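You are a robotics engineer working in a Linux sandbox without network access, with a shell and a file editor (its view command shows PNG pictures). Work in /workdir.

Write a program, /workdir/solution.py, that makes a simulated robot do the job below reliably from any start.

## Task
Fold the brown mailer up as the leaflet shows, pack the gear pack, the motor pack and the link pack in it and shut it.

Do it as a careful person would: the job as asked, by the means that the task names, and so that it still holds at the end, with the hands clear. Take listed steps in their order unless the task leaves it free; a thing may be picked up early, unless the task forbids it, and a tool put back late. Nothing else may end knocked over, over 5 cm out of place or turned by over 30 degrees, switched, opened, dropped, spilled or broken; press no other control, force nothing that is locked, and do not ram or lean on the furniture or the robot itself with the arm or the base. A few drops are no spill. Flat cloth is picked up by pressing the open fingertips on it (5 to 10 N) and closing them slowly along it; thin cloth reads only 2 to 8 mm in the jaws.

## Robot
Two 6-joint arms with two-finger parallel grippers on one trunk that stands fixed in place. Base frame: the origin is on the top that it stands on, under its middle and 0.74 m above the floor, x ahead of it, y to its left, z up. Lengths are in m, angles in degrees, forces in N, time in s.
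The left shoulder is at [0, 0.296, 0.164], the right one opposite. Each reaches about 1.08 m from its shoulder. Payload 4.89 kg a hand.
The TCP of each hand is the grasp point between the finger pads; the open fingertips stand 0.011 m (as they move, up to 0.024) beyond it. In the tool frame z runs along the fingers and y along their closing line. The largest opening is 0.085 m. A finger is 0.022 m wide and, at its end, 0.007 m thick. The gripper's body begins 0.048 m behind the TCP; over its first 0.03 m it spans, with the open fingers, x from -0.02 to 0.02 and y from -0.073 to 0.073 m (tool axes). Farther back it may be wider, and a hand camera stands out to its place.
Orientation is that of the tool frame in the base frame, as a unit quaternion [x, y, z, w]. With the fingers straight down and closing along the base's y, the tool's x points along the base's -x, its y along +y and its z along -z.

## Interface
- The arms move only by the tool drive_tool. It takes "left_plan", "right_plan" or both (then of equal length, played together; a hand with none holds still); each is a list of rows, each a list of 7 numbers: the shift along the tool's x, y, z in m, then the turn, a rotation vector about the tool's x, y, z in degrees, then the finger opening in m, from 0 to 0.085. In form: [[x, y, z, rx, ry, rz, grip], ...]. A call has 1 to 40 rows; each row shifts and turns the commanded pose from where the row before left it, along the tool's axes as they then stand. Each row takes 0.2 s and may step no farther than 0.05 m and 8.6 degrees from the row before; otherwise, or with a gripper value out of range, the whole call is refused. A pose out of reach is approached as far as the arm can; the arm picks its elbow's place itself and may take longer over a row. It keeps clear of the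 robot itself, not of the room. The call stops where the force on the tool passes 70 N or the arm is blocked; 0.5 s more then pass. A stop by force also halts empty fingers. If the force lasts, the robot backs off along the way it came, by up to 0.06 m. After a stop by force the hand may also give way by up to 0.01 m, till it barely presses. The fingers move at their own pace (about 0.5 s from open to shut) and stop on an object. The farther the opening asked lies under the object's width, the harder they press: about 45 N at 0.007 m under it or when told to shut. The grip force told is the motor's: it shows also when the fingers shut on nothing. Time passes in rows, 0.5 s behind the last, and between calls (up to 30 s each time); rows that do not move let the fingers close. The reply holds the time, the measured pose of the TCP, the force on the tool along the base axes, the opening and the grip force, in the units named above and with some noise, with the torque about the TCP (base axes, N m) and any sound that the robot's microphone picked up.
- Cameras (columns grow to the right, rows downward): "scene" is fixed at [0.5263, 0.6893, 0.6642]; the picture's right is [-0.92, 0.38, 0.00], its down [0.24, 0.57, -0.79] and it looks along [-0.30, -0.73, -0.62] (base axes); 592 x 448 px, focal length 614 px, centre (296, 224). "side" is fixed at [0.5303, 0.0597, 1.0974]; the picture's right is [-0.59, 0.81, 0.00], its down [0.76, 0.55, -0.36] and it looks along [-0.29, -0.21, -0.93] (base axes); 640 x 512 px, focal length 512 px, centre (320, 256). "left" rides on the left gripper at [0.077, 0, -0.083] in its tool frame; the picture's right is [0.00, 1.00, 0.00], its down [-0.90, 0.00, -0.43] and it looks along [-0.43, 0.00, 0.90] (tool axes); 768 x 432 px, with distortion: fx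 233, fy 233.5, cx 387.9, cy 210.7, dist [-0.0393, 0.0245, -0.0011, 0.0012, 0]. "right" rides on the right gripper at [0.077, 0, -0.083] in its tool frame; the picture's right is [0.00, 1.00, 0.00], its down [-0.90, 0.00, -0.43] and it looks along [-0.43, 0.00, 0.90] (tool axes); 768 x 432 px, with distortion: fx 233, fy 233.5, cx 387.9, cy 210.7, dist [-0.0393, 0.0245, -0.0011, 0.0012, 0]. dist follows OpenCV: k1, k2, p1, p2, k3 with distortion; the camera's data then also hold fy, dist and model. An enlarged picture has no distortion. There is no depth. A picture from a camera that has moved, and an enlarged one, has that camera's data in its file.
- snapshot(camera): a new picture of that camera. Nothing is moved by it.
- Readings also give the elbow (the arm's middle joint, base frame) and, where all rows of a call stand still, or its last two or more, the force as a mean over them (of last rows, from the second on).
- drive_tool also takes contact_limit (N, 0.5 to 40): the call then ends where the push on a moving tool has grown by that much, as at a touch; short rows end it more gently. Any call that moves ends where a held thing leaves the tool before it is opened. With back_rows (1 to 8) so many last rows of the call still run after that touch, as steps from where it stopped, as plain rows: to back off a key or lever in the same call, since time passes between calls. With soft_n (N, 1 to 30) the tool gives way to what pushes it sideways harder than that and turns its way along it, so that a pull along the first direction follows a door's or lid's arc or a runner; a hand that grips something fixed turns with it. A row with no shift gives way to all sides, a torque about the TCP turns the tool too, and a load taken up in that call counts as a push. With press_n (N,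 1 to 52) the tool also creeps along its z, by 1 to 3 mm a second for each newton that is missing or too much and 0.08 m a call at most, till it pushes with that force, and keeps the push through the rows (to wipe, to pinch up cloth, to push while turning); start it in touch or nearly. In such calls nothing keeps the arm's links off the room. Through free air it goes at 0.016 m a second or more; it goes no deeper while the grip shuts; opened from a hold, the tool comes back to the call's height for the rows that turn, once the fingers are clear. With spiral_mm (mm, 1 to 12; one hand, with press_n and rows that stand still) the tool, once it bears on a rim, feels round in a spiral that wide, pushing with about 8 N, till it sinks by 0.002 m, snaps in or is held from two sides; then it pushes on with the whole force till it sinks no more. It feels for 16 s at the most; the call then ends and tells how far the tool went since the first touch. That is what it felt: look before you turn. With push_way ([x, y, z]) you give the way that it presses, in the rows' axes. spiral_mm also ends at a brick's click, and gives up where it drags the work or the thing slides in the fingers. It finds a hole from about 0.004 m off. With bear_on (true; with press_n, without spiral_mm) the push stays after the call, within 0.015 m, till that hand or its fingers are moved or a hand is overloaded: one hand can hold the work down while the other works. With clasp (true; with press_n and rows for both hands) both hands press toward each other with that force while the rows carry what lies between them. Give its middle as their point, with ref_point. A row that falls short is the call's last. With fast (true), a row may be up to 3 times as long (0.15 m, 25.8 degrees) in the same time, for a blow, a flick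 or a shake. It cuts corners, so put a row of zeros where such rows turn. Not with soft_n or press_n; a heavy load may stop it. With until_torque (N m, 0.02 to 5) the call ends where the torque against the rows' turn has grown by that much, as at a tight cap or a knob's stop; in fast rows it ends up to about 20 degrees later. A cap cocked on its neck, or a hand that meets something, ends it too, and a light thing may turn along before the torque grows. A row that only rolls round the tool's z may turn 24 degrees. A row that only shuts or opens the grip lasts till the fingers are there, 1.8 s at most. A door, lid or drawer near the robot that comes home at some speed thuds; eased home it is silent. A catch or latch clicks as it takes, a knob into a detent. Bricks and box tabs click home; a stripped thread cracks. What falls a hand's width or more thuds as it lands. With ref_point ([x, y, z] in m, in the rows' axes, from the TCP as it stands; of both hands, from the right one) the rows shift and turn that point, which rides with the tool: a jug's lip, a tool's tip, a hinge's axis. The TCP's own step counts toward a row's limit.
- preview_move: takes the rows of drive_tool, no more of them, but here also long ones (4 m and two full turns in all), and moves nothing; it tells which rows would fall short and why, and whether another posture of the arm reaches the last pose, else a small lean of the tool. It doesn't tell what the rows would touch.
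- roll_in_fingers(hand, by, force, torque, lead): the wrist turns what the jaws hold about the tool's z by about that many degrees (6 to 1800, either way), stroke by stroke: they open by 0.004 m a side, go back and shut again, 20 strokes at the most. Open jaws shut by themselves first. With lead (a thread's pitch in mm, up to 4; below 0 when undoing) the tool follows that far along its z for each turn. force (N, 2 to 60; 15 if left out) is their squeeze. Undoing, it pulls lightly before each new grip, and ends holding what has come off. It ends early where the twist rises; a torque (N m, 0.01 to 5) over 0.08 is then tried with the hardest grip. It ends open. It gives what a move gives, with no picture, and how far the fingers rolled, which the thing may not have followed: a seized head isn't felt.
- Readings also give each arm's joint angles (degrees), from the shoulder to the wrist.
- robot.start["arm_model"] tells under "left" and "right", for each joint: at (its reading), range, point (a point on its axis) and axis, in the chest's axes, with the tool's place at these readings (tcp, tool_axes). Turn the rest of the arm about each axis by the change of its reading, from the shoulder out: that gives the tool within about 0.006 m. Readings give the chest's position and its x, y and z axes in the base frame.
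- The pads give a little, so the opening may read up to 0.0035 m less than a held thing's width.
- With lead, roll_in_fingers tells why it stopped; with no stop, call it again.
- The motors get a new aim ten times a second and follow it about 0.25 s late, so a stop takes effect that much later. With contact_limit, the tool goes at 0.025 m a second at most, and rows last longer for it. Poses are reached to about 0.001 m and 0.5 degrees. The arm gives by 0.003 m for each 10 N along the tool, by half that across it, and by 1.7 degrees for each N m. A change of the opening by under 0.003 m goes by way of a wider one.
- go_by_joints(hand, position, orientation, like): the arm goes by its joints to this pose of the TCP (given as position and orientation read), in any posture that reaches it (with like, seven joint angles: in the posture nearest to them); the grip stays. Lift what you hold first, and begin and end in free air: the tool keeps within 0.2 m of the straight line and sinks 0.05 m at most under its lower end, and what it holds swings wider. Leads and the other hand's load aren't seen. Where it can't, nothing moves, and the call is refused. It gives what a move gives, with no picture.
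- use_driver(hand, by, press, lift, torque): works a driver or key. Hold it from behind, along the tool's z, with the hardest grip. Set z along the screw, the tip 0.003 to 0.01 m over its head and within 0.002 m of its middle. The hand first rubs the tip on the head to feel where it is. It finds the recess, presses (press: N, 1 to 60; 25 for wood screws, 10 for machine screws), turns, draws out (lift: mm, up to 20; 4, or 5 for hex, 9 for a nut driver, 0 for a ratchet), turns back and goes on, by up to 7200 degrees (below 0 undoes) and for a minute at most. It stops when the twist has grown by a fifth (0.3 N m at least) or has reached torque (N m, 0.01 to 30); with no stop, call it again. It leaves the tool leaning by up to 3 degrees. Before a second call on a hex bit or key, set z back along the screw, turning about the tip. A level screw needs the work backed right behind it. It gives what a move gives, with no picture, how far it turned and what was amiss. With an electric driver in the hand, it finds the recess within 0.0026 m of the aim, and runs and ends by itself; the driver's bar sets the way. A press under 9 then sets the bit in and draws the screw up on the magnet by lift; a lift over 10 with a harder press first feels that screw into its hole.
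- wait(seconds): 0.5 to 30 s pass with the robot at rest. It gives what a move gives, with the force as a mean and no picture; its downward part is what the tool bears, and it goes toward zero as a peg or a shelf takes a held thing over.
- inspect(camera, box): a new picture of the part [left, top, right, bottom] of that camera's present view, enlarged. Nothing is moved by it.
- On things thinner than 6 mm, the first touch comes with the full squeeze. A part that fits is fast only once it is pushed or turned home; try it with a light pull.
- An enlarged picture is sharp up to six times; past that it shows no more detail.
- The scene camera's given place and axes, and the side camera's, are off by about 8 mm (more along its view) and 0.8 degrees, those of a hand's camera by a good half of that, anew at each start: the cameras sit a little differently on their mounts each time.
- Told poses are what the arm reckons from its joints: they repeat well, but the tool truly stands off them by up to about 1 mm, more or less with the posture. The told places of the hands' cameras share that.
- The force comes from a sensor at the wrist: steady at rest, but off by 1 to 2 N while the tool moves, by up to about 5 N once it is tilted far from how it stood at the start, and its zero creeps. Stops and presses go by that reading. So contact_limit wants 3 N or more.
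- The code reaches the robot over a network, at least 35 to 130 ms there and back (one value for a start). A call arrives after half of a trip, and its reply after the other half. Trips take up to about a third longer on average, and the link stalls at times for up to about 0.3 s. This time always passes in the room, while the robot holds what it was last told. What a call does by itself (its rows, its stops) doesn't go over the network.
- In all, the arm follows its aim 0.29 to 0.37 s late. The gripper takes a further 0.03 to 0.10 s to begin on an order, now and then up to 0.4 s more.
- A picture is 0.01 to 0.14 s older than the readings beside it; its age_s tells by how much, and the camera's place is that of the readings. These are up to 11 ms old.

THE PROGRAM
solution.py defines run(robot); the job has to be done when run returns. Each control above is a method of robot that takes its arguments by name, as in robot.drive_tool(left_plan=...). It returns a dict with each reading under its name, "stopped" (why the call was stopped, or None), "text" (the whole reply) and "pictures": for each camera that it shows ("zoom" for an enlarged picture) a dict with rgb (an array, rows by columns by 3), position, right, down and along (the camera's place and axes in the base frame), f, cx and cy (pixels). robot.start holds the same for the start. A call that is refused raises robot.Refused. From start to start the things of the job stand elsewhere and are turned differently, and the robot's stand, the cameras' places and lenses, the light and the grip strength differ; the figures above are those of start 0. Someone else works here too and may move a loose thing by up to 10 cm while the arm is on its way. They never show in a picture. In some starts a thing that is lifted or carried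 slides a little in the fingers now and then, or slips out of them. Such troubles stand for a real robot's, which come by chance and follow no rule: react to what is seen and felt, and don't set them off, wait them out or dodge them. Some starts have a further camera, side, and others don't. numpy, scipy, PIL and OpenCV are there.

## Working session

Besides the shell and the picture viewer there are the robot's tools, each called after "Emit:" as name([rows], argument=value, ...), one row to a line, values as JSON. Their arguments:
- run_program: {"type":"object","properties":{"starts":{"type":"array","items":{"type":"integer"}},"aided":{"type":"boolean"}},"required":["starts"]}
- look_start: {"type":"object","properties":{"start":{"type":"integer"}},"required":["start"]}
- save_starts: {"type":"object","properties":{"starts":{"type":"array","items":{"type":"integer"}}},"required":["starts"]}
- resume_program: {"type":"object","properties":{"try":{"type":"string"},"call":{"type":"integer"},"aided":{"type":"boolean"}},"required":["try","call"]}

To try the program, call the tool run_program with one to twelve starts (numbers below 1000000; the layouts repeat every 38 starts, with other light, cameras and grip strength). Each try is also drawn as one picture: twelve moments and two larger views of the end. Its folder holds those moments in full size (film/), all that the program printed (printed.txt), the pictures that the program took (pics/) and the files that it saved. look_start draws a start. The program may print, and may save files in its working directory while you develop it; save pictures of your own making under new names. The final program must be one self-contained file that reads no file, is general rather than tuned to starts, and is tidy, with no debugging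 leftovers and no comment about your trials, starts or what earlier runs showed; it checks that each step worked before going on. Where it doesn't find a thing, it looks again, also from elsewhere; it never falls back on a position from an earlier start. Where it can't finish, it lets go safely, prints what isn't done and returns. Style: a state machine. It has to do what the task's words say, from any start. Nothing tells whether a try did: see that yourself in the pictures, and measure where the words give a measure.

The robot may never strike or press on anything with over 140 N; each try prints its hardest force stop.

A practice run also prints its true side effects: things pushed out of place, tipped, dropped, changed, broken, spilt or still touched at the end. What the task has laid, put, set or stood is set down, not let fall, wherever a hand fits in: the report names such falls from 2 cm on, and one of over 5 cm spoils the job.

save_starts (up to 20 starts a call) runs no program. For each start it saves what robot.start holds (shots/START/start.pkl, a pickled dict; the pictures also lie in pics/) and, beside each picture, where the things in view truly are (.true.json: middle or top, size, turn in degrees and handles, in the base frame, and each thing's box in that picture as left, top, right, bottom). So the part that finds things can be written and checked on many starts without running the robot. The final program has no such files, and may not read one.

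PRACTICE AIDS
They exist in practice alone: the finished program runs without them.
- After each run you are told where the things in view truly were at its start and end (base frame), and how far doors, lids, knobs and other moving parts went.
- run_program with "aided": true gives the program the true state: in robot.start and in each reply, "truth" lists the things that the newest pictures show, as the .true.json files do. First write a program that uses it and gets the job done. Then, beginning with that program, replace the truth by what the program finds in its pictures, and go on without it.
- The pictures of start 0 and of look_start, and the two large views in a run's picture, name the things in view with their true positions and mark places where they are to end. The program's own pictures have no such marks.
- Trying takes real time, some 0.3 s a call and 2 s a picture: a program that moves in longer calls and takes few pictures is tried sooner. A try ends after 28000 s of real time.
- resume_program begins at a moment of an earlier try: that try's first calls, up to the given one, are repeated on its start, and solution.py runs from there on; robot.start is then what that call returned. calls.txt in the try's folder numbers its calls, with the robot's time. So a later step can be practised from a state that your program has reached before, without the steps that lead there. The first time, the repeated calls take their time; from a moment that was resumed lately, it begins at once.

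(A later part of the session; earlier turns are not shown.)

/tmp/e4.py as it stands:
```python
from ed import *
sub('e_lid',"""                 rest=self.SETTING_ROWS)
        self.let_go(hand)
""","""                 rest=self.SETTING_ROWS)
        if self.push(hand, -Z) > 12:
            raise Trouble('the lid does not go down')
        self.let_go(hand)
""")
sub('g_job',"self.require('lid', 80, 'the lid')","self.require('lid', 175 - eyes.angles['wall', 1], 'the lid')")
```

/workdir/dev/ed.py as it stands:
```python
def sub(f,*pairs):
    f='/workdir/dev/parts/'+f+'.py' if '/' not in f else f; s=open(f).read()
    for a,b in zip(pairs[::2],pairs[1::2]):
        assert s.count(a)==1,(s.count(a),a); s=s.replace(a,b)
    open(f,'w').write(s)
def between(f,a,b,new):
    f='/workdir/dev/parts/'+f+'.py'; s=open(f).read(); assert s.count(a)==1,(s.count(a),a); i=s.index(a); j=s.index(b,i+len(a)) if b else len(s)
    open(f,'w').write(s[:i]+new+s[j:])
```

```bash
cd /workdir && cat dev/parts/d_fold.py dev/parts/e_lid.py
```

```text
# ---------------------------------------------------------------- folding

class Folder:
    """The strokes that fold the mailer."""

    SETTING_ROWS = 22

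    # For each angle of an ear: the hand's lean outward and backward, the bearing of its camera, and
    # its tip's height and distance from the crease. A push high up would tip the ear's wall.
    EAR_STROKES = {
        1: ((10, 52, 10, -90, 17, 50), (50, 44, 6, -90, 16, 48), (90, 40, 3, -90, 15, 43),
            (125, 36, -3, -90, 14, 45), (152, 28, -16, -80, 12, 50)),
        -1: ((-45, -11, -11, -115, 22, 50), (0, -3, -15, -90, 17, 50), (45, 10, -11, -45, 16, 50),
             (90, 15, 0, 0, 16, 50), (125, 13, 11, 24, 14, 50), (152, 8, 20, 36, 11, 50))}

    def __init__(self, rig, eyes):
        self.rig, self.eyes = rig, eyes

    @property
    def box(self):
        return self.eyes.box

    def hand(self, side):
        """The hand that is nearer to this side of the mailer."""
        return HANDS[int(side * self.box.R[1, 0] < 0)]

    def hold_down(self, hand, pose, force=30, over=150):
        self.rig.travel({hand: shifted(pose, 30 * Z)}, over)
        self.rig.move(hand, shifted(pose, 2 * Z))
        self.rig.press(hand, force)
        if self.rig.force(hand)[2] < force / 2 or abs(self.rig.pose(hand).p[2] - pose.p[2]) > 6:
            raise Trouble('the holding hand does not bear on the card')

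    def let_go(self, hand, height=150):
        self.rig.take_stock(hand)
        aim = self.rig.aim[hand]
        self.rig.move(hand, self.rig.overhead(hand, aim, max(height, aim.p[2] + 10)), speed=200)

    def rub_up(self, hand, rim, inward, camera, bite):
        """Find the rim of a flat panel with the side of a fingertip, rub it up and let it go.

        The hand aims `bite` deeper than the rim, so that the arm's give keeps the fingertip pressed on it.
        The panel is left with enough of a crease for the fingertip to get under it.
        """
        rig, box = self.rig, self.box

        def at(point):
            return box.pose(point, camera, edge=inward)

        # The table's level is felt through the card, for the rim may lie at or beyond the table's edge.
        rig.move(hand, at(rim + 10 * inward + 25 * Z), at(rim + 26 * inward + 8 * Z))
        rig.move(hand, at(rim + 26 * inward), speed=8, contact_limit=4)
        level = np.clip(box.tip(rig.pose(hand))[2] - CARD, -1.5, 1.5)
        rig.move(hand, at(rim + 20 * inward + 12 * Z), at(rim - 7 * inward + 12 * Z), at(rim - 7 * inward + level * Z),
                 speed=50)
        for _ in range(4):
            rig.move(hand, at(rim + 5 * inward + level * Z), speed=8, contact_limit=7)
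            touch = vec(*box.tip(rig.pose(hand), edge=inward)[:2], level + 0.2)
            rig.move(hand, at(touch + 2 * inward), speed=10)
            firm = (box.tip(rig.pose(hand), edge=inward) - touch) @ inward < 0.9 and self.push(hand, inward) > 2.5
            if firm and (rim - touch) @ inward < 4:
                break
            level += 0.6 if firm else 0.2
        else:
            return False, rim
        arc = [touch + (bite + np.interp(a, (0, 6, 30), (-1, 0, 0.4))) * inward
               + DEPTH * ((1 - cos(a)) * inward + sin(a) * Z) for a in np.linspace(0, 52, 14)]
        rig.move(hand, at(arc[0]), speed=10)
        rig.move(hand, *map(at, arc[1:]), speed=50, flow=True, rest=5)
        held = self.push(hand, inward) > 2.5
        rig.move(hand, at(arc[-1] - 45 * inward), at(rim - 20 * inward + 25 * Z))
        return held, touch

    def pry(self, hand, rim, inward, camera):
        """Where the rim slipped off early: slide one finger under it and bend the panel farther."""
        def at(ahead, height, flip=1):
            return self.box.pose(rim + ahead * inward + height * Z, flip * camera, 45, -42 * inward[:2], jaw=-inward)

        if self.rig.room(hand, at(-25, 45)) < min(Arm.ROOM, self.rig.room(hand, at(-25, 45, -1))):
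            camera = -camera
        self.rig.travel({hand: at(-18, 30)}, 70)
        self.rig.move(hand, at(-12, 6))
        if self.rig.move(hand, at(12, 6), speed=20, contact_limit=9):
            self.rig.move(hand, at(-18, 30))
            raise Trouble('the finger did not get under the rim')
        self.rig.move(hand, at(21, 20), at(28, 35), at(37, 45), speed=60, flow=True, rest=6)
        self.rig.move(hand, at(-25, 45))

    def push(self, hand, way):
        """How hard a hand pushes along a direction of the mailer's frame."""
        return -self.rig.force(hand) @ self.box.R @ way

    def scoop(self, hinge, inward, camera, radius):
        """Poses that bring a leaning fingertip under a raised rim and on to the panel's face."""
        def at(angle, tilt, depth, back=0):
            rim = hinge - (radius * cos(angle) + 1.5 * sin(angle) + back) * inward + radius * sin(angle) * Z
            return self.box.pose(rim + depth * (sin(tilt) * inward - cos(tilt) * Z), camera, 0,
                                 -tilt * inward[:2], edge=inward)

        return [at(20, 24, 14, 18), at(20, 24, 14), at(35, 35, 17), at(50, 40, 19)]

    def wall_point(self, end, x, angle, radius=58):
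        """A point on the outside of the front or back wall when that is folded so far."""
        return vec(x, end * (HALF_WIDTH + radius * cos(angle) + 1.5 * sin(angle)),
                   1.5 + radius * sin(angle) - 1.5 * cos(angle))

    def crease_wall(self, hand, at):
        """Push a wall nearly flat on the floor, give the crease time to set and let it come back."""
        self.rig.move(hand, *map(at, np.linspace(70, 169, 16)), speed=60, flow=True, rest=self.SETTING_ROWS)
        self.rig.move(hand, *map(at, np.linspace(169, 72, 12)), speed=80, flow=True)

    def back_hold(self, side, x):
        """The hold on the flat blank astride the back wall's crease, while the other hand works at `x`."""
        return self.box.pose((x + side * 105, 66, 3), side * X, 85, (side * 6, 0), edge=side * X)

    def front_place(self):
        """The side whose hand raises the front wall, and where along the wall, so that both arms have room."""
        def room(place):
            side, x = place
            hold = self.back_hold(-side, x)
            work = [self.box.pose((x, y, z), Y) for y, z in ((-146, 0), (-10, 15), (-10, 130))]
            return min(45, self.rig.room(self.hand(-side), hold, shifted(hold, 135 * Z)),
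                       self.rig.room(self.hand(side), *work))

        return max(((side, side * x) for x in (45, 75, 27) for side in SIGNS), key=room)

    def raise_front(self):
        side, x = self.front_place()
        rig, box, hand = self.rig, self.box, self.hand(side)
        self.hold_down(other(hand), self.back_hold(-side, x), 40)
        self.eyes.confirm(hand)
        hinge = vec(x, -HALF_WIDTH, 0)
        scoop, rim = self.scoop(hinge, Y, Y, DEPTH), hinge - DEPTH * Y
        rig.travel({hand: box.pose(rim + (0, -25, 40), Y)}, 120)
        raised = self.eyes.angles['wall', -1] > 18
        if self.eyes.angles['wall', -1] < 6:
            raised, rim = self.rub_up(hand, rim, Y, Y, 4.6)
        if not raised:
            self.pry(hand, rim, Y, side * X)
            rig.travel({hand: scoop[0]}, 70)
        rig.move(hand, *scoop, speed=60)
        self.crease_wall(hand, lambda angle: box.pose(self.wall_point(-1, x, angle, 55), Y, 0,
                                                      (0, np.interp(angle, (70, 150), (-38, -4))), edge=Y))
        self.let_go(hand)
        self.let_go(other(hand))

    def pinch(self, hand, what):
        self.rig.move(hand, regrip(self.rig.aim[hand], 0), rest=2)
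        if not 0.8 < self.rig.pose(hand).grip < 6:
            raise Trouble(f'the fingers did not close on {what}')

    def route(self):
        """The frames by which the mailer gets to where it is folded: lid outward, over the table's edge."""
        ahead = min(325, self.eyes.edge - 55)
        # Nearer to the robot, the right arm runs out of room first.
        goal, pivot = Frame(ahead, (325 - ahead) / 2, -90), vec(0, 57, 0)
        start, end, turn = self.box.to_base(pivot), goal.to_base(pivot), (goal.yaw - self.box.yaw + 60) % 360 - 60
        course = [(start + (end - start) * share, self.box.yaw) for share in np.linspace(0, 1, 8)]
        course += [(end, self.box.yaw + turn * share) for share in np.linspace(0, 1, 31)[1:]]
        return [Frame(*(centre - rot(Z, yaw) @ pivot)[:2], yaw) for centre, yaw in course]

    def slide(self):
        """Take the mailer by its front wall and slide it along its route. The right hand keeps hold."""
        def at(box, grip=0):
            return box.pose((78 - 28 * (self.eyes.angles['ear', 1, -1] > 30), -HALF_WIDTH, 48), X, grip, (8, 0))

        route = self.route()
        self.rig.make_way('right')
        self.rig.travel({'right': shifted(at(self.box, 36), 45 * Z)}, 130)
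        self.rig.move('right', at(self.box, 36))
        self.pinch('right', 'the front wall')
        try:
            self.rig.move('right', *map(at, route), speed=120, flow=True)
        finally:
            self.eyes.box = min(route, key=lambda box: distance(at(box), self.rig.pose('right')))

    def out_of_place(self):
        goal = self.route()[-1]
        return (np.linalg.norm(self.box.origin - goal.origin) > 20 or abs(wrap(self.box.yaw - goal.yaw)) > 8
                or self.eyes.edge - self.box.origin[0] < 49)

    def release(self, hand, grip=30, height=150):
        self.rig.take_stock(hand)
        self.rig.move(hand, self.rig.aim[hand]._replace(grip=grip))
        self.let_go(hand, height)

    def hold_front(self, side):
        """Hold the floor down just behind the front wall, clear of the back wall's sweep."""
        self.hold_down(self.hand(side), self.box.pose((side * 48, -39, 3), -Y, 60), 35)

    def raise_back(self, side):
        rig, box, hand = self.rig, self.box, self.hand(side)

        def under(y, z, tilt=60, x=35, swing=0):
            return box.pose((side * x, y, z), (side * cos(swing), -sin(swing), 0), 0,
                            tilt * vec(side * sin(swing), cos(swing)), edge=-Y)

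        def at(angle):
            return under(*self.wall_point(1, 0, angle)[1:], np.interp(angle, (70, 150), (78, 42)))

        rig.travel({hand: under(305, 40, 66, 118, 55)}, 130)
        rig.move(hand, under(305, -80, 66, 118, 55), under(280, -80, 66, 62, 55), speed=200)
        rig.move(hand, under(268, 0, 72, 60, 55), under(250, 60, 82, 58, 50), under(222, 102, 88, 52, 35),
                 under(200, 88, 88, 45, 15), under(160, 60, 86, 38, 5), under(122, 42, 80), at(70), flow=True)
        self.crease_wall(hand, at)
        rig.move(hand, under(200, 55, 78, 60), under(230, 60, 78, 250), speed=200)
        rig.move(hand, box.pose((side * 280, 150, 90), side * X, 0, (0, 35)),
                 box.pose((side * 250, 0, 110), vec(side, -1, 0)), speed=300, turn=100, fast=True, flow=True)

    def hold_floor(self, side):
        """Hold the floor down between the walls, out of the way of work on the other side."""
        self.hold_down(self.hand(side), self.box.pose((side * 66, 0, 3), side * X, 30, (side * 5, 0), edge=side * X))

    def ear_pose(self, side, end, angle):
        angles, *columns = np.transpose(self.EAR_STROKES[end])
        out, back, camera, height, radius = (np.interp(angle, angles, column) for column in columns)
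        ear = vec(side * cos(angle), -end * sin(angle), 0)
        pose = self.box.pose(vec(side * 105, end * HALF_WIDTH, height) + radius * ear,
                             (side * cos(camera), sin(camera), 0), 0, (side * out, back))
        face = self.box.R @ (side * sin(angle), end * cos(angle), 0)
        return shifted(pose, face * (1.5 + np.abs(face @ pose.R) @ (11, 7, 0)))

    def fold_ear(self, side, end, goal=152):
        rig, box, hand = self.rig, self.box, self.hand(side)
        start = -30 if end > 0 else -62
        stroke = [self.ear_pose(side, end, angle) for angle in np.linspace(start, goal, 24)]
        if end > 0:
            entry = [shifted(stroke[0], box.R @ (side * x, 38, z)) for x, z in ((50, 10), (0, 0))]
        else:
            entry = [shifted(stroke[0], z * Z) for z in (55, 0)]
        rig.travel({hand: entry[0]}, 110)
        rig.move(hand, entry[1], speed=150)
        rig.move(hand, *stroke, speed=70, flow=True, rest=self.SETTING_ROWS)
        rig.move(hand, *stroke[:10:-1], shifted(stroke[11], box.R @ (side * 15, -15 * (end > 0), 70)), flow=True)

    @staticmethod
    def strip_point(side, outer, fold, reach):
        """A point on the inner wall, `reach` from its crease, at these angles of the strip."""
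        run = [(DEPTH, outer), (6.7, outer + fold / 4), (reach, outer + fold), (1.5, outer + fold - 90)]
        return vec(side * (HALF_LENGTH + sum(length * cos(a) for length, a in run)), 0,
                   1.5 + sum(length * sin(a) for length, a in run))

    def crease_inner(self, side):
        """Bend the inner wall up a little. The outer is pinned, or the strip would buckle."""
        rig, box, hand, inward = self.rig, self.box, self.hand(side), -side * X
        edge = vec(side * 259, 10, 0)
        rig.travel({hand: box.pose(edge - 15 * inward + 40 * Z, -inward)}, 110)
        self.hold_down(other(hand), box.pose((side * 150, 0, 3), inward, 60, (-side * 11, 0), edge=inward), 35, 110)
        held, rim = self.rub_up(hand, edge, inward, -inward, 3)
        if not held:
            self.pry(hand, rim, inward, -Y)
            rig.travel({hand: box.pose(edge - 25 * inward + 25 * Z, -inward)}, 70)

    def raise_side(self, side):
        """Bring the outer wall upright by a push low on the inner one, and let it come half way back."""
        rig, box, hand, inward = self.rig, self.box, self.hand(side), -side * X

        def at(outer, fold, reach, tilt):
            return box.pose(self.strip_point(side, outer, fold, reach), -inward, 0, (side * tilt, 0), edge=inward)

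        rig.move(hand, *self.scoop(vec(side * 186, 0, 0), inward, -inward, 73), at(0, 72, 50, 40), at(0, 74, 37, 38),
                 speed=60)
        rig.move(hand, *[at(a, 72, 37, 38 - a / 3.5) for a in np.linspace(8, 86, 9)], speed=70, flow=True, rest=10)
        rig.move(hand, at(75, 62, 37, 14), at(58, 46, 37, 18), at(40, 28, 37, 22), at(30, 20, 37, 24), flow=True)

    def roll_strokes(self, side):
        """One finger wipes the inner wall over while the other backs the outer; they go down; they close.

        An inner wall that already hangs over is no lever, so then the outer one is lifted from below.
        """
        box, inward = self.box, -side * X

        def pushing(outer, fold, reach, tilt, grip=52):
            point = self.strip_point(side, outer, fold, reach) + 7 * vec(side * cos(tilt), 0, -sin(tilt))
            point += (0, 22, 7 * sin(max(outer + fold + tilt - 180, 0)))
            return box.pose(point, -Y, grip, (side * tilt, 0), jaw=inward)

        def backing(outer, radius, tilt, grip=52):
            skin = 2 + (self.eyes.angles['outer', -side] == LATCHED)
            out, up = radius * cos(outer) + skin * sin(outer), radius * sin(outer) - skin * cos(outer)
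            return box.pose((side * (HALF_LENGTH + out), 22, up), -Y, grip, (side * tilt, 0), jaw=-inward)

        if self.eyes.angles['ridge', side] + self.eyes.angles['inner', side] < 62:
            lift = [pushing(32, 22, 42, 36), pushing(45, 34, 41, 40), pushing(58, 52, 41, 42), pushing(68, 72, 41, 42)]
        else:
            lift = [backing(16, 112, 40), backing(30, 62, 42), backing(45, 54, 42), backing(60, 52, 42)]
        return (lift + [backing(74, 52, 40), backing(82, 52, 32), backing(90, 52, 24)],
                [backing(90, 44, 14, 48), backing(90, 33, 0, 40), backing(90, 24, 0, 34), backing(90, 16, 0, 28)],
                [backing(90, 16, 0, grip) for grip in (23, 18, 13)])

    def roll_side(self, side):
        rig, box, hand = self.rig, self.box, self.hand(side)
        wipe, descent, squeeze = self.roll_strokes(side)
        rig.travel({hand: box.pose((side * 240, 22, 66), side * X, 0, (side * 24, 0))}, 170)
        rig.move(hand, wipe[0], turn=110, fast=True)
        rig.move(hand, *wipe[1:], speed=70, flow=True)
        rig.move(hand, *descent, speed=40)
        rig.move(hand, *squeeze, box.pose((side * 105, 22, 16), -Y, 3), rest=2)
        if rig.pose(hand).grip > 18:
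            raise Trouble('the inner wall does not come down')
        rig.move(hand, box.pose((side * 104, 22, 16), -Y, 14), rest=1)
        rig.move(hand, box.pose((side * 104, 22, 35), -Y, 14, (0, -18)),
                 box.pose((side * 104, 22, 38), -Y, 14, (0, -35)), flow=True)

    def unroll_side(self, side):
        """Back out of a wall that has not latched. Lifted straight up, the fingers would take the mailer along."""
        hand, way = self.hand(side), list(chain(*self.roll_strokes(side)))
        nearest = np.argmin([distance(pose, self.rig.pose(hand)) for pose in way])
        self.rig.move(hand, *way[nearest::-1], speed=40, flow=True)

    def seat_side(self, side):
        """Keep the rolled wall between the fingers and press its tabs home with the edge of the palm."""
        rig, hand = self.rig, self.hand(side)
        rig.move(hand, rig.aim[hand]._replace(grip=3), rest=2)
        rig.take_stock(hand)
        astride = shifted(rig.aim[hand], self.box.R @ (0.8 * side, 0, 0))
        for grip in (9, 8, 9.5, 7):
            rig.move(hand, astride._replace(grip=grip), shifted(astride, -9 * Z)._replace(grip=grip), speed=30)
            for force, squeeze in ((25, 0), (50, 0), (50, 1.5), (50, 5)):
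                rig.aim[hand] = rig.aim[hand]._replace(grip=grip - squeeze)
                rig.press(hand, force)
                if rig.clicks and force > 25:
                    return
            rig.move(hand, astride._replace(grip=13), astride, speed=30)
        raise Trouble('the tabs did not click home')

    def hold_ears(self, side):
        """Press on the two ears of a side and draw them together: that sets front and back upright."""
        rig, hand = self.rig, self.hand(side)

        def at(y, height, grip):
            return self.box.pose((side * 107, y, height), side * X, grip)

        rig.travel({hand: at(5, 100, 85)}, 150)
        rig.move(hand, at(5, 80, 85))
        rig.move(hand, *[at(5 - 0.7 * k, 71 - 0.7 * k, 85 - 4 * k) for k in range(7)], speed=15)
        rig.press(hand, 18)

    def hold_ridge(self, side):
        self.hold_down(self.hand(side), self.box.pose((side * 105, 0, 76), side * X, 60), 16)

    def leave_side(self, side):
        hand = self.hand(side)
        self.rig.take_stock(hand)
        aim = self.rig.aim[hand]
        self.rig.move(hand, shifted(aim, 6 * Z)._replace(grip=15), shifted(aim, 12 * Z)._replace(grip=26), speed=20)
        self.let_go(hand, 170)


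# ---------------------------------------------------------------- the lid

class Closer(Folder):
    """The strokes that shut the mailer. Here the lid's angle is 0 upright and 90 level."""

    @property
    def hinge(self):
        wall = self.eyes.angles['wall', 1]
        return vec(0, HALF_WIDTH + DEPTH * cos(wall), CARD / 2 + DEPTH * sin(wall))

    @property
    def lid(self):
        return self.eyes.angles['wall', 1] + self.eyes.angles['lid'] - 90

    def raise_lid(self, side):
        """Take the lid by a wing and stand it upright."""
        rig, box, hand = self.rig, self.box, self.hand(side)

        def at(angle, grip, back=0):
            pose = box.pose(self.hinge + (side * 128, 0, 78), Z, grip, (side * 55, 0))
            return box.swung(shifted(pose, -back * pose.R[:, 2]), self.hinge, angle)

        rig.travel({hand: at(self.lid, 70, 75)}, 190)
        rig.move(hand, at(self.lid, 70))
        self.pinch(hand, 'the wing')
        rig.move(hand, *[at(angle, 0) for angle in np.linspace(self.lid, 22, 9)], flow=True, rest=10)
        rig.move(hand, at(10, 0), at(0, 0), at(0, 40), at(0, 40, 70))

    def on_tuck(self, side, lean, lid, tuck, reach, grip):
        """The pose with the fingers astride the tuck flap, their tips `reach` from its crease."""
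        crease = self.hinge + LID_LENGTH * Z
        pose = self.box.pose(crease + (side * 15, 0, reach), side * X, grip, (side * lean, 0))
        return self.box.swung(self.box.swung(pose, crease, tuck), self.hinge, lid)

    def hold_lid(self, side, lean=0, reach=10):
        """Reach down over the tuck flap, pinch it and hold the lid upright by it."""
        rig, hand, at = self.rig, self.hand(side), partial(self.on_tuck, side, lean)
        rig.travel({hand: at(self.lid, 0, 92, 85)}, 320)
        rig.move(hand, at(self.lid, 0, 42, 85))
        rig.move(hand, at(self.lid, 0, 38, 14), at(self.lid, 0, reach, 14), at(0, 0, reach, 14), speed=60)
        self.pinch(hand, 'the tuck flap')

    def fold_wing(self, side):
        rig, box, hand = self.rig, self.box, self.hand(side)

        def at(angle, radius=50):
            point = self.hinge + (side * (97 + radius * cos(angle)), -radius * sin(angle), 82)
            pose = box.pose(point, -Y, 0, (side * 42, np.interp(angle, (0, 160), (18, -22))))
            face = box.R @ (side * sin(angle), cos(angle), 0)
            return shifted(pose, face * (1.5 + np.abs(face @ pose.R) @ (11, 7, 0)))

        rig.travel({hand: at(-25, 100)}, 190)
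        rig.move(hand, at(-25))
        rig.move(hand, *map(at, np.linspace(-20, 160, 20)), speed=70, flow=True, rest=self.SETTING_ROWS)
        rig.move(hand, *map(at, np.linspace(155, 70, 8)), at(55, 100), flow=True)

    def back_stop(self, side):
        """Set a fingertip behind the back wall, so that the mailer cannot dodge the other hand."""
        rig, hand = self.rig, self.hand(side)

        def at(x, y, z):
            return self.box.pose((side * x, y, z), side * X, 0, (0, 75), edge=-Y)

        rig.move(hand, self.box.pose((side * 230, 120, 150), vec(side, -1, 0), 0, (side * 20, 35)), at(170, 110, 70),
                 speed=250, turn=90, fast=True, flow=True)
        rig.move(hand, at(0, 95, 60), speed=200)
        rig.move(hand, at(0, self.hinge[1] + 2, 60), speed=30)

    def leave_back(self, side):
        """Bring a hand that lies nearly level out from behind the mailer."""
        rig, box, hand = self.rig, self.box, self.hand(side)
        rig.take_stock(hand)
        x, y, z = box.tip(rig.aim[hand])
        clear = shifted(rig.aim[hand], box.R @ (0, max(40, 130 - y + 70 * (self.lid < -20)), 0))
        rig.move(hand, clear, shifted(clear, box.R @ (side * 250 - x, 0, 0)), speed=200)
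        rig.move(hand, box.pose((side * 280, 150, 110), side * X, 0, (0, 35)), speed=300, turn=100, fast=True)

    def fold_tuck(self, side):
        """Turn the pinched tuck flap down. It keeps enough spring to hold the lid shut."""
        rig, hand, at = self.rig, self.hand(side), partial(self.on_tuck, side, 20)
        rig.move(hand, *[at(-0.36 * tuck, tuck, 36, 0) for tuck in np.linspace(8, 116, 12)], flow=True, rest=8)
        rig.move(hand, *[at(72 - tuck, tuck, 36, 0) for tuck in np.linspace(108, 64, 7)], flow=True)
        rig.move(hand, at(8, 64, 36, 30), at(8, 64, 85, 30))

    def shut(self, side):
        """One finger pushes the lid down while the other steers the tuck flap in behind the front wall."""
        rig, box, hand = self.rig, self.box, self.hand(side)

        def on_lid(lid, reach=92):
            return self.hinge + rot(X, lid) @ (0, 1.5, reach)

        def pushing(lid, tilt, grip, reach=92):
            return box.pose(on_lid(lid, reach), side * X, grip, (0, tilt), jaw=Y)

        def astride(lid, tuck, reach):
            span = self.hinge + rot(X, lid) @ (LID_LENGTH * Z + rot(X, tuck) @ (0, 1.5, reach)) - on_lid(lid)
            return pushing(lid, bearing(-span[1], span[2]), np.linalg.norm(span))

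        rig.travel({hand: pushing(-22, 42, 74)}, 290)
        rig.move(hand, pushing(-5, 42, 74), astride(16, 64, 42), astride(26, 76, 42), astride(35, 90, 40),
                 astride(42, 105, 38), astride(50, 116, 34), astride(60, 119, 30), astride(68, 114, 26),
                 astride(74, 104, 20), speed=35, flow=True)
        rig.move(hand, *[pushing(lid, 0, 44, 98) for lid in (78, 82, 86, 90.5)], speed=30, flow=True,
                 rest=self.SETTING_ROWS)
        if self.push(hand, -Z) > 12:
            raise Trouble('the lid does not go down')
        self.let_go(hand)
```

```bash
cd /workdir && cat dev/parts/f_packs.py dev/parts/g_job.py dev/parts/z_run.py
```

```text
# ---------------------------------------------------------------- the packs

class Grasp(namedtuple('Grasp', 'hand camera lean width')):
    """A hold on a pack, with `camera` and `lean` in the pack's frame. With no width it is a touch on its top."""

    @property
    def tilt(self):
        return np.linalg.norm(self.lean)

    def pose(self, place):
        height = (2 if self.width else 16) + 11 * sin(self.tilt)
        return place.pose(height * Z, self.camera, self.width, self.lean[:2])

    def hover(self, place):
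        pose = self.pose(place)
        return shifted(pose, 35 * Z - 60 * pose.R[:, 2])._replace(grip=85)

    def fingers(self, place):
        """The points on the table that the open fingers reach out to."""
        return place.to_base([along * self.camera + finger * (self.width / 2 + 20) * np.cross(Z, self.camera)
                              for along in (-14, 14) for finger in SIGNS])

    def body(self, place):
        """Points round the hand and its camera."""
        pose = self.pose(place)
        return np.vstack([*gripper_shape(pose), pose.p + pose.R @ (100, 0, -96)])

    def key(self, name):
        return name, self.hand, *self.lean, *self.camera

    @property
    def fits_in(self):
        """Whether the hand can go into the mailer with this hold."""
        return self.tilt <= 20 and self.camera[0] != 0


class Clearance:
    """How far points on the table are from the nearest of some solids."""

    def __init__(self, solids):
        free = np.ones((600, 600), np.uint8)
        for solid in solids:
            cv2.fillConvexPoly(free, cv2.convexHull(self.cells(solid)), 0)
        self.gap = 3 * cv2.distanceTransform(free, cv2.DIST_L2, 5).clip(0, 600)

    @staticmethod
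    def cells(points):
        return np.clip(points[:, :2] / 3 + 300.5, 0, 599).astype(np.int32)

    def __call__(self, points):
        return self.gap[tuple(self.cells(points).T[::-1])].min()


class Packer:
    """Picks packs up and sets them down, on the table or in the mailer."""

    CARRY_HEIGHT = 135
    # Where the packs lie along the mailer: side by side, clear of the lid's wings.
    BERTHS = {'gear': 52, 'link': -56, 'motor': -3.5}

    def __init__(self, rig, eyes):
        self.rig, self.eyes = rig, eyes
        self.held, self.failed = None, set()
        self.resting = {hand: arm.links(arm.inverse(rest_pose(hand))) for hand, arm in rig.arms.items()}

    def reaches(self, grasp, place):
        arm, hover, joints = self.rig.arms[grasp.hand], grasp.hover(place), None
        for pose in (grasp.pose(place), hover, shifted(hover, max(self.CARRY_HEIGHT - hover.p[2], 0) * Z)):
            joints = arm.inverse(pose, joints)
            if arm.room(joints, min(pose.grip + 20, 85)) < arm.ROOM:
                return False
            links = arm.links(joints)
            if links[8][0][2] < 40 or min(segment_gap(a, b) for a in links[2:]
                                          for b in self.resting[other(grasp.hand)]) < arm.ROOM + 12:
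                return False
        return True

    def neighbours(self, name):
        return [place.to_base(block(PACKS[pack])) for pack, place in self.eyes.packs.items() if place and pack != name]

    def panels(self, height):
        """The panels of the mailer that stand higher than this."""
        return [self.eyes.box.to_base(panel) for panel in mailer_shape(self.eyes.angles) if max(panel[:, 2]) > height]

    def grasps(self, name, place):
        """The holds that reach a pack, the more upright ones and those of the nearer hand first."""
        length, width, _ = PACKS[name]
        holds = [Grasp(hand, sign * way, sign * tilt * way, across) for way, across in ((X, width), (Y, length))
                 for hand, sign, tilt in product(HANDS, SIGNS, range(-60, 61, 10)) if across < 75]
        holds.sort(key=lambda hold: abs(hold.lean @ hold.camera + 2) + 45 * (hold.width > width)
                   + 25 * (FLANK[hold.hand] * place.origin[1] < 0))
        free = Clearance(self.neighbours(name))
        return self.feasible(name, place, [hold for hold in holds if free(hold.fingers(place)) > 0])

    def feasible(self, name, place, holds):
        free = Clearance(self.panels(25))
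        return (hold for hold in holds
                if hold.key(name) not in self.failed and free(hold.body(place)) > 0 and self.reaches(hold, place))

    def on_table(self, points):
        return np.all(np.abs(points[:, :2]) < (min(self.eyes.edge, 460) - 15, 480))

    def parking(self, name, solids):
        """A hold on a pack, and a place for it on the table that is clear of the solids; or None."""
        place, free, corners = self.eyes.packs[name], Clearance(solids + self.neighbours(name)), block(PACKS[name])
        spots = [Frame(x, y, yaw) for x, y, _ in grid((150, 430), (-450, 451), 25) for yaw in range(0, 360, 45)]
        spots = [spot for spot in spots if free(spot.to_base(corners)) > 24 and self.on_table(spot.to_base(corners))]
        spots.sort(key=lambda spot: np.linalg.norm(spot.origin - place.origin) / 3
                   - min(self.from_feet(spot), 330) - min(free(spot.to_base(corners)), 50))
        for grasp in self.grasps(name, place):
            near = [spot for spot in spots if FLANK[grasp.hand] * spot.origin[1] > 0]
            far = [spot for spot in spots if FLANK[grasp.hand] * spot.origin[1] < 0]
            for spot in [spot for spot in near[:60] + far[:60] if free(grasp.fingers(spot)) > 6]:
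                if self.reaches(grasp, spot):
                    return grasp, spot
        return None

    def from_feet(self, place):
        return min(np.linalg.norm((place.origin - arm.points[0])[:2]) for arm in self.rig.arms.values())

    def dragging(self, name):
        """For a pack that no hold reaches: a touch on it, and a place out in the open to draw it to."""
        place, corners = self.eyes.packs[name], block(PACKS[name])
        free = Clearance(self.neighbours(name) + self.panels(0))
        ways = [rot(Z, angle) @ X for angle in range(0, 360, 30)]
        touches = [Grasp(hand, rot(Z, angle) @ way, tilt * way, 0)
                   for tilt, angle, way, hand in product((20, 35, 50), (90, -90, 180), ways, HANDS)]
        touches = list(self.feasible(name, place, touches))
        spots = [Frame(*(place.origin + 90 * way)[:2], place.yaw) for way in ways
                 if min(free(place.to_base(corners) + length * way) for length in (30, 60, 90)) > 6]
        for spot in sorted(spots, key=lambda spot: -self.from_feet(spot) - spot.origin[0] / 3)[:4]:
            for touch in touches:
                if self.on_table(spot.to_base(corners / 2)) and self.reaches(touch, spot):
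                    return touch, spot
        self.failed.clear()
        raise Trouble(f'there is no way to move the {name} pack')

    def approach(self, name, grasp):
        """Look at a pack from close by; False if it no longer lies where it was."""
        rig, eyes, before = self.rig, self.eyes, self.eyes.packs[name]
        rig.make_way(grasp.hand)
        self.failed.add(grasp.key(name))
        rig.travel({grasp.hand: grasp.hover(before)}, self.CARRY_HEIGHT)
        place = eyes.packs[name] = find_pack(eyes.look(grasp.hand), name, eyes.table())
        return bool(place) and np.linalg.norm(place.origin - before.origin) < 12 and abs(self.align(name, before)) < 10

    def align(self, name, before):
        """Give a pack's frame the heading that is nearer to an earlier one; how far it has turned since."""
        place = self.eyes.packs[name]
        turn = wrap(place.yaw - before.yaw, 180)
        self.eyes.packs[name] = Frame(*place.origin[:2], before.yaw + turn)
        return turn

    def pick(self, name, grasp):
        rig, hand, place = self.rig, grasp.hand, self.eyes.packs[name]
        pose = grasp.pose(place)._replace(grip=min(grasp.width + 20, 85))
        self.eyes.packs[name] = None
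        rig.move(hand, blend(pose, grasp.hover(place), 0.3)._replace(grip=pose.grip), speed=150)
        blocked = rig.move(hand, pose, speed=25, contact_limit=8)
        if not blocked:
            rig.move(hand, pose._replace(grip=grasp.width - 7), rest=1)
        if blocked or abs(rig.pose(hand).grip - grasp.width + 1) > 3.5:
            rig.move(hand, rig.aim[hand]._replace(grip=pose.grip), grasp.hover(place)._replace(grip=pose.grip))
            raise Trouble(f'the fingers did not close on the {name} pack')
        self.held = grasp, place
        self.failed.clear()
        rig.loaded.add(hand)
        rig.move(hand, shifted(rig.aim[hand], 12 * Z), grasp.hover(place)._replace(grip=rig.aim[hand].grip))

    def draw(self, hand, pose, stroke):
        """Feel down toward a pose for a pack's top, and draw the pack along with the fingertips."""
        if self.rig.move(hand, shifted(pose, -8 * Z), speed=10, contact_limit=4):
            self.rig.press(hand, 8, stroke)

    def drag(self, name, touch, spot):
        rig, hand, pose = self.rig, touch.hand, touch.pose(self.eyes.packs[name])
        rig.move(hand, shifted(pose, 10 * Z), rest=1)
        self.draw(hand, pose, touch.pose(spot).p - pose.p)
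        rig.move(hand, shifted(rig.aim[hand], 15 * Z), touch.hover(spot))

    def stray(self):
        """A point on a pack that lies where a wing or the tuck flap comes down, and the way off that wall."""
        for cells, (way, limit) in product(self.eyes.contents.values(), ((X, 91), (-X, 91), (Y, 56))):
            over = cells[cells @ way < -limit]
            if len(over) > 3:
                return cells[np.linalg.norm(cells - over[len(over) // 2], axis=1) < 55].mean(axis=0), way
        return None

    def nudge(self, hand, point, way):
        x, y = np.clip(point[:2], (-75, -42), (75, 42))
        pose = self.eyes.box.pose((x, y, point[2]), -Y, 0, (np.copysign(12, x) - 0.36 * x, 0))
        self.rig.travel({hand: shifted(pose, 65 * Z)}, self.CARRY_HEIGHT)
        self.draw(hand, pose, self.eyes.box.R @ way * 18)
        self.rig.move(hand, shifted(self.rig.aim[hand], 90 * Z))

    def set_down(self, pose, clear, leeway=18):
        """Lower the pack till it touches or reaches the pose, and open the fingers by `clear` on each side."""
        rig, grasp = self.rig, self.held[0]
        hand, pose = grasp.hand, pose._replace(grip=rig.aim[grasp.hand].grip)
        rig.move(hand, shifted(pose, (leeway + 8) * Z), speed=70)
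        if rig.pose(hand).grip < grasp.width - 4.5:
            raise Trouble('the pack has slipped out of the fingers')
        rig.move(hand, pose, speed=15, contact_limit=4)
        if rig.pose(hand).p[2] > pose.p[2] + 7:
            # A pack that has swung in the fingers touches early; in a lighter grip it turns till it lies flat.
            rig.move(hand, pose._replace(grip=grasp.width - 3), speed=15, contact_limit=12)
        if rig.pose(hand).p[2] > pose.p[2] + leeway:
            raise Trouble('something is in the way of the pack')
        rig.loaded.clear()
        self.held = None
        rig.move(hand, shifted(rig.aim[hand], 0.5 * Z)._replace(grip=min(grasp.width + 2 * clear, 85)), rest=1)

    def put(self, spot):
        rig, grasp = self.rig, self.held[0]
        hand, hover = grasp.hand, grasp.hover(spot)
        rig.travel({hand: hover._replace(grip=rig.aim[hand].grip)}, self.CARRY_HEIGHT)
        self.set_down(shifted(grasp.pose(spot), -2 * Z), 7)
        rig.move(hand, shifted(rig.aim[hand], 12 * Z), hover._replace(grip=rig.aim[hand].grip))

    def berth(self, name):
        """Where along the mailer a pack goes, and whether on top of others: only if no place is free."""
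        length, width, _ = PACKS[name]
        taken = np.vstack(list(self.eyes.contents.values()))
        places = [self.BERTHS[name] + shift for shift in sorted(range(-120, 121, 2), key=abs)]
        places = [x for x in places if abs(x) + width / 2 < 85]
        under = np.array([np.all(np.abs(taken[:, :2] - (x, 5)) < (width / 2 + 1, length / 2), axis=1).sum()
                          for x in places])
        return (places[np.argmax(under < 5)], False) if under.min() < 5 else (places[np.argmax(under)], True)

    def stow(self, x, on_top):
        """Lay the pack across the mailer.

        Near a side wall the hand leans inward to clear that. In the middle there is no room for
        the fingers between the packs, so they stop just over the neighbours.
        """
        rig, box, grasp = self.rig, self.eyes.box, self.held[0]
        hand, side = grasp.hand, np.sign(x) * (abs(x) > 30)
        berth = Frame(*box.to_base((x, 5, 0))[:2], box.yaw - 90 * grasp.camera[0])
        pose = shifted(grasp.pose(berth), (CARD - 2 if side else CARD + 15) * Z)
        pose = box.swung(pose, (x - side * grasp.width / 2, 0, CARD), -14 * side, Y)
        rig.travel({hand: shifted(pose, 95 * Z)._replace(grip=rig.aim[hand].grip)}, self.CARRY_HEIGHT)
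        self.set_down(pose, 4, 38 if on_top else 18)
        rig.move(hand, shifted(rig.aim[hand], 110 * Z))


# ---------------------------------------------------------------- the job

class State(Enum):
    SURVEY = 'finding the mailer and the packs'
    FRONT_WALL = 'raising the front wall'
    BACK_WALL = 'raising the back wall'
    RIGHT_EARS = 'folding the right ears in'
    LEFT_EARS = 'folding the left ears in'
    LEFT_OUTER = 'raising the left side wall'
    RIGHT_OUTER = 'raising the right side wall'
    RIGHT_INNER = 'rolling the right inner wall over'
    LEFT_INNER = 'rolling the left inner wall over'
    GEAR = 'packing the gear pack'
    LINK = 'packing the link pack'
    MOTOR = 'packing the motor pack'
    LID = 'raising the lid'
    RIGHT_WING = 'folding the right wing in'
    LEFT_WING = 'folding the left wing in'
    SHUT = 'tucking the lid in'
    DONE = 'done'


def walls_bent(end):
    return [Bend(('wall', end), 86 - 4 * end, 75 - 5 * end), *[Bend('lid', -42)] * (end > 0),
            *[Bend(('ear', side, end), -40) for side in SIGNS]]


def ears_bent(side):
    return [Bend(('ear', side, end), 85, 50) for end in SIGNS]


def strip_raised(side):
    return [Bend(('outer', side), 45, 20), Bend(('ridge', side), 7), Bend(('inner', side), 22)]


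def strip_rolled(side):
    return [Bend(('outer', side), LATCHED, LATCHED), Bend(('ridge', side), LATCHED), Bend(('inner', side), LATCHED)]


class Job:
    """Each state does one step and checks it. Success leads to the next state, trouble to another try."""

    TRIES = 6

    def __init__(self, robot):
        self.rig = Rig(robot)
        self.eyes = Eyes(self.rig)
        self.folder = Closer(self.rig, self.eyes)
        self.packer = Packer(self.rig, self.eyes)
        self.fillings, self.tuck_creased = {}, False
        # For each state: its step, the creases as that should leave them, and the next state.
        self.states = {
            State.SURVEY: (self.eyes.survey, [], State.FRONT_WALL),
            State.FRONT_WALL: (self.front_wall, walls_bent(-1), State.BACK_WALL),
            State.BACK_WALL: (self.back_wall, walls_bent(1), State.RIGHT_EARS),
            State.RIGHT_EARS: (partial(self.ears, 1), ears_bent(1), State.LEFT_EARS),
            State.LEFT_EARS: (partial(self.ears, -1), ears_bent(-1), State.LEFT_OUTER),
            State.LEFT_OUTER: (partial(self.outer_wall, -1), strip_raised(-1), State.RIGHT_OUTER),
            State.RIGHT_OUTER: (partial(self.outer_wall, 1), strip_raised(1), State.RIGHT_INNER),
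            State.RIGHT_INNER: (partial(self.inner_wall, 1), strip_rolled(1), State.LEFT_INNER),
            State.LEFT_INNER: (partial(self.inner_wall, -1), strip_rolled(-1), State.GEAR),
            State.GEAR: (partial(self.pack, 'gear'), [], State.LINK),
            State.LINK: (partial(self.pack, 'link'), [], State.MOTOR),
            State.MOTOR: (partial(self.pack, 'motor'), [], State.LID),
            State.LID: (self.lid, [Bend('lid', 5, -18)], State.RIGHT_WING),
            State.RIGHT_WING: (partial(self.wing, 1), [Bend(('wing', 1), 92, 65)], State.LEFT_WING),
            State.LEFT_WING: (partial(self.wing, -1), [Bend(('wing', -1), 92, 65)], State.SHUT),
            State.SHUT: (self.shut, [Bend('lid', 90, 83), Bend('tuck', 90, 75)], State.DONE)}

    def run(self, state=State.SURVEY):
        failures = 0
        while state is not State.DONE:
            step, bends, following = self.states[state]
            try:
                if not failures or not bends or self.flaw(bends):
                    self.fetch_back()
                    step()
                    flaw = bends and self.flaw(bends)
                    if flaw:
                        raise Trouble(flaw)
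                state, failures, self.rig.clicks = following, 0, 0
            except Trouble as trouble:
                print(f'Trouble with {state.value}: {trouble}')
                failures += 1
                self.withdraw()
                if failures == self.TRIES:
                    left = list(State)[list(State).index(state):-1]
                    print('Not done:', ', '.join(state.value for state in left))
                    return
        print('The mailer is folded, packed and shut.')

    def flaw(self, bends):
        """Look at the mailer, and tell which crease is not bent far enough, if any."""
        if bends[0].least == LATCHED and not self.rig.clicks:
            self.eyes.watch(*[bend._replace(expected=LATCHED / 2) for bend in bends])
            return 'the tabs have not clicked home'
        self.eyes.watch(*bends)
        for crease, _, least in bends:
            if self.eyes.angles[crease] < least:
                return f'a crease stands at only {self.eyes.angles[crease]:.0f} degrees'
        return None

    def fetch_back(self):
        """Slide the open mailer back to where the arms have room, should it have crept away."""
        if self.eyes.angles['wall', 1] > 60 and self.eyes.angles['lid'] < -20 and self.folder.out_of_place():
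            self.folder.slide()
            self.folder.release('right')
            self.eyes.watch()

    def withdraw(self):
        """Set down what is held, let go of the mailer and lift both hands clear."""
        rig, folder, packer = self.rig, self.folder, self.packer
        if packer.held:
            grasp, place = packer.held
            if rig.pose(grasp.hand).grip > grasp.width - 4.5:
                with suppress(Trouble):
                    packer.put(place)
            packer.held = None
            rig.loaded.clear()
        for hand in sorted(HANDS, key=lambda hand: rig.force(hand)[2]):
            pose = rig.pose(hand)
            with suppress(Trouble):
                if pose.R[0, 2] < -0.8 and self.eyes.box.tip(pose)[1] > 0 and pose.p[2] < 130:
                    folder.leave_back(-FLANK[hand])
                folder.release(hand, min(pose.grip + 14, 85), 220)

    def clear_way(self):
        """Park the packs that the mailer or the hands would run into."""
        eyes, packer, route = self.eyes, self.packer, self.folder.route()
        swept = [frame.to_base(panel) for frame in route for panel in mailer_shape({('wall', -1): 90})]
        swept += [eyes.box.to_base(panel) for panel in mailer_shape({})] + [route[-1].to_base(block((630, 120, 0)))]
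        free = Clearance(swept)
        for name, size in PACKS.items():
            for _ in range(self.TRIES):
                if not eyes.packs[name]:
                    eyes.search(name)
                if free(eyes.packs[name].to_base(block(size))) > 10:
                    break
                self.park(name, swept)
            else:
                raise Trouble(f'the {name} pack is still in the way')

    def park(self, name, solids):
        """Move a pack to a place where it is easy to take, clear of the solids."""
        eyes, packer = self.eyes, self.packer
        grasp, spot = packer.parking(name, solids) or packer.dragging(name)
        if not packer.approach(name, grasp):
            return
        if grasp.width:
            packer.pick(name, grasp)
            packer.put(spot)
        else:
            packer.drag(name, grasp, spot)
        eyes.packs[name] = find_pack(eyes.look(grasp.hand), name, eyes.table())

    def front_wall(self):
        self.clear_way()
        self.eyes.watch()
        self.folder.raise_front()

    def back_wall(self):
        folder = self.folder
        folder.slide()
        self.eyes.watch(hands=['left'])
        folder.hold_front(-1)
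        folder.release('right')
        folder.raise_back(1)
        folder.let_go('left')

    def ears(self, side):
        folder = self.folder
        folder.hold_floor(-side)
        for end in (-1, 1):
            if self.eyes.angles['ear', side, end] < 50:
                folder.fold_ear(side, end)
        folder.let_go(folder.hand(-side))

    def outer_wall(self, side):
        folder, holder = self.folder, self.folder.hand(-side)
        folder.crease_inner(side)
        folder.let_go(holder, 110)
        folder.hold_floor(-side)
        folder.raise_side(side)
        folder.let_go(holder)

    def inner_wall(self, side):
        folder = self.folder
        hold = folder.hold_ridge if self.eyes.angles['outer', -side] == LATCHED else folder.hold_ears
        hold(-side)
        try:
            folder.roll_side(side)
            folder.let_go(folder.hand(-side), 170)
            folder.seat_side(side)
        except Trouble:
            folder.let_go(folder.hand(-side))
            hold(-side)
            folder.unroll_side(side)
            raise
        folder.leave_side(side)

    def pack(self, name):
        eyes, packer = self.eyes, self.packer
        if name in self.fillings:
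            eyes.watch()
        if name in self.fillings or not eyes.contents:
            eyes.look_in('right')
        before = self.fillings.setdefault(name, eyes.filling(name))
        for _ in range(2 * self.TRIES):
            if eyes.filling(name) > before + 0.25:
                self.tidy()
                return
            if not eyes.packs[name]:
                eyes.search(name)
            grasp = next((grasp for grasp in packer.grasps(name, eyes.packs[name]) if grasp.fits_in), None)
            if not grasp:
                self.park(name, [eyes.box.to_base(block((400, 340, 0)))])
            elif packer.approach(name, grasp):
                packer.pick(name, grasp)
                packer.stow(*packer.berth(name))
                eyes.look_in(grasp.hand)
        raise Trouble(f'the {name} pack is not in the mailer')

    def tidy(self):
        """Draw the packs off the walls, should one have slid against them."""
        eyes, folder = self.eyes, self.folder
        for _, (point, way) in zip(range(self.TRIES), iter(self.packer.stray, None)):
            side = 1 if point[0] > 0 else -1
            eyes.watch()
            folder.hold_ridge(-side)
            self.packer.nudge(folder.hand(side), point, way)
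            folder.let_go(folder.hand(-side))
            eyes.look_in(folder.hand(side))

    def lid(self):
        self.eyes.watch()
        self.folder.raise_lid(1)

    def wing(self, side):
        folder = self.folder
        folder.hold_lid(-side)
        folder.fold_wing(side)
        folder.release(folder.hand(-side), 40, 320)

    def shut(self):
        folder = self.folder
        folder.back_stop(-1)
        if not self.tuck_creased:
            folder.hold_lid(1, 20, 36)
            self.tuck_creased = True
            folder.fold_tuck(1)
        folder.shut(1)
        folder.leave_back(-1)


def run(robot):
    Job(robot).run()
```

```bash
cd /workdir && dev/build && ls runs | grep -E '^(027|028|030|034|035)_' | awk -F'start' '{print $2%38}' | sort -n | uniq -c | awk '{printf "%s:%s ", $2,$1}'; echo; ls runs | awk -F'start' '{print $2}' | sort -n | uniq | tr '\n' ' '; echo; cat dev/ov; cat dev/e4.py; cat dev/aid.py
```

```text
1825 solution.py
0:3 1:2 2:2 3:2 4:2 5:1 6:1 7:2 8:1 9:2 10:1 11:1 12:1 13:1 14:1 15:1 17:2 18:1 19:1 20:1 21:1 22:1 23:1 24:1 25:2 26:1 27:1 28:1 29:1 30:1 31:1 32:1 33:3 34:2 35:1 36:1 37:1 
0 6 7 14 16 18 19 22 23 32 33 34 38 39 40 41 42 43 44 45 46 47 48 49 50 51 52 53 55 56 57 58 59 61 62 63 64 65 68 71 72 74 85 93 101 109 228 229 230 231 232 256 257 259 260 261 263 265 
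#!/bin/bash
# dev/ov RUN: troubles and END line of each start
cd /workdir; for r in runs/$1_*; do echo "## $r"; sed 's/ *$//' $r/printed.txt | awk '$1~/^[0-9]+$/{n=$1} /Trouble|Error|Not done|mailer is folded/{print n": "substr($0,1,150)}'; grep END $r/printed.txt | grep -oE ' (L|TF|FW|BW)=[-0-9]+' | tr -d '\n'; echo; done
def run(robot):
    try: dev_run(robot)
    finally: quiet()
np.set_printoptions(precision=1,suppress=True,linewidth=220)
class Spy:
    """dev wrapper: keeps truth, logs every call"""
    def __init__(s,robot,log=True):
        s.r=robot; s.start=robot.start; s.Refused=robot.Refused; s.T={}; s.log=log; s.n=0; s.shown={}; s.note(robot.start); s.after=None
    def note(s,r):
        for t in r.get('truth') or []: s.T[t['name'].replace('brown mailer ','')]=t
        return r
    def frame(s,n='brown mailer'):
        m=s.T[n]; return Frame(m['centre'][0]*1000,m['centre'][1]*1000,m['yaw'])
    def state(s):
        out=[]
        for n,t in s.T.items():
            if 'now' in t:
                if abs(t['now']-s.shown.get(n,0))>0.7: s.shown[n]=t['now']; out.append(''.join(w[0] for w in n.split()).upper()+f"={t['now']:.0f}")
            elif 'tilt' in t and n.endswith(('mailer','pack')):
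                k=(*[round(c*1000) for c in t['centre']],round(t['yaw']),t['tilt'])
                if k!=s.shown.get(n): s.shown[n]=k; out.append(n[:5]+str(k).replace(' ',''))
        return ' '.join(out)
    def drive_tool(s,**k):
        r=s.note(s.r.drive_tool(**k)); s.n+=1
        if s.log:
            import sys
            f=sys._getframe(1)
            while f.f_code.co_name in('_send','drive','move','travel','press'): f=f.f_back
            B=s.frame() if 'brown mailer' in s.T else Frame(0,0,0); txt=''
            for h in HANDS:
                if h+'_plan' in k:
                    P=Pose(np.array(r[h+'_position'])*1000,Rotation.from_quat(r[h+'_orientation']).as_matrix(),r[h+'_width']*1000)
                    txt+=f" {h[0].upper()}({','.join('%.1f'%v for v in B.tip(P))}) F({','.join('%.0f'%v for v in np.array(r[h+'_ft_force'])@B.R)}) w{P.grip:.0f}"
            st=r['stopped'] or ''; st='TOUCH' if 'as much as' in st else st[:90]
            snd=' '.join(l for l in r['text'].split('\n') if re.search('click|thud|sound|hear|crack',l))[-100:]
            print(f"{s.n} {r['t']:.0f}s {f.f_code.co_name}{txt} {st} {snd} | {s.state()}")
        if s.after: s.after()
        return r
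    def __getattr__(s,n):
        def f(**k):
            s.n+=1; return s.note(getattr(s.r,n)(**k))
        return f
def quiet(): print(' '*2600)
import pickle,base64,zlib
def tname(k):
    if k in('lid','tuck'): return {'lid':'lid','tuck':'tuck flap'}[k]
    if k[0]=='wall': return ('back' if k[1]>0 else 'front')+' wall'
    return ('right ' if k[1]>0 else 'left ')+{'outer':'outer wall','ridge':'wall top','inner':'inner wall','wing':'lid wing','ear':('back' if k[-1]>0 else 'front')+' ear'}[k[0]]
def fr(f): return f and (float(f.origin[0]),float(f.origin[1]),float(f.yaw))
def eyes_state(e): return dict(cams={n:([float(x) for x in c.white],[float(x) for x in c.mount]) for n,c in e.cameras.items()},box=fr(e.box),edge=float(e.edge),angles={k:float(v) for k,v in e.angles.items()},packs={k:fr(v) for k,v in e.packs.items()})
def set_eyes(e,d):
    for n,(w,m) in d['cams'].items(): e.cameras[n].white=np.array(w); e.cameras[n].mount=np.array(m)
    e.box=d['box'] and Frame(*d['box']); e.edge=d['edge']; e.angles=dict(d['angles']); e.packs={k:v and Frame(*v) for k,v in d['packs'].items()}
class Halt(BaseException): pass
def dev_run(robot,memo=None,until=None,on_state=None,spy=None,save=True,prep=None):
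    spy=spy or Spy(robot); job=Job(spy); e=job.eyes; LOG={'states':[],'looks':[],'watch':[]}
    def dump():
        if save: pickle.dump(LOG,open('log.pkl','wb'))
    look,watch=e.look,e.watch
    def look2(*names):
        v=look(*names)
        for n in names: LOG['looks'].append((n,tuple(job.rig.pose(n)) if n in HANDS else None,{k:{a:b for a,b in t.items() if a in('centre','yaw','tilt','now')} for k,t in spy.T.items()},eyes_state(e)))
        return v
    def watch2(*cr,**k):
        LOG['watch'].append((len(LOG['looks']),eyes_state(e),[tuple(c) for c in cr],k))
        try: watch(*cr,**k)
        finally:
            out=f'   SEE ({e.box.origin[0]:.0f},{e.box.origin[1]:.0f},{e.box.yaw:.1f}) q={getattr(OutlineFit,"last",0):.2f}'
            if 'brown mailer' in spy.T: B=spy.frame(); d=B.to_local(e.box.origin); out+=f' err({d[0]:.1f},{d[1]:.1f},{wrap(e.box.yaw-B.yaw):.1f})'
            for n,a in e.angles.items():
                if n!='floor':
                    t=spy.T.get(tname(n),{}).get('now')
                    if (abs(a-t)>3 if t is not None else abs(a-LOG['watch'][-1][1]['angles'][n])>4) or n in [c[0] for c in cr]: out+=' '+''.join(w[0] for w in tname(n).split()).upper()+f'={a:.0f}'+(f'/{t:.0f}' if t is not None else '')
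            print(out)
    e.look,e.watch=look2,watch2
    if not hasattr(OutlineFit,'last'):
        init=OutlineFit.__init__; OutlineFit.last=0
        def init2(s,*a,**k): init(s,*a,**k); OutlineFit.last=s.share
        OutlineFit.__init__=init2
    for st,(step,bn,nxt) in list(job.states.items()):
        def step2(st=st,step=step):
            m=dict(state=st.name,call=spy.n+(memo['call'] if memo else 0),eyes=eyes_state(e),grips={h:float(job.rig.aim[h].grip) for h in HANDS}); LOG['states'].append(m); dump()
            print('==',st.name,m['call'])
            if on_state: on_state(m)
            if st.name==until: raise Halt
            return step()
        job.states[st]=step2,bn,nxt
    if prep: prep(job,spy)
    try:
        if memo:
            set_eyes(e,memo['eyes'])
            for h in HANDS: job.rig.aim[h]=job.rig.aim[h]._replace(grip=memo['grips'][h])
            e.views=e.look(*HANDS); job.run(State[memo['state']])
        else: job.run()
    except Halt: pass
    finally: dump()
    spy.shown={}; print('END',spy.state())
    return job
```

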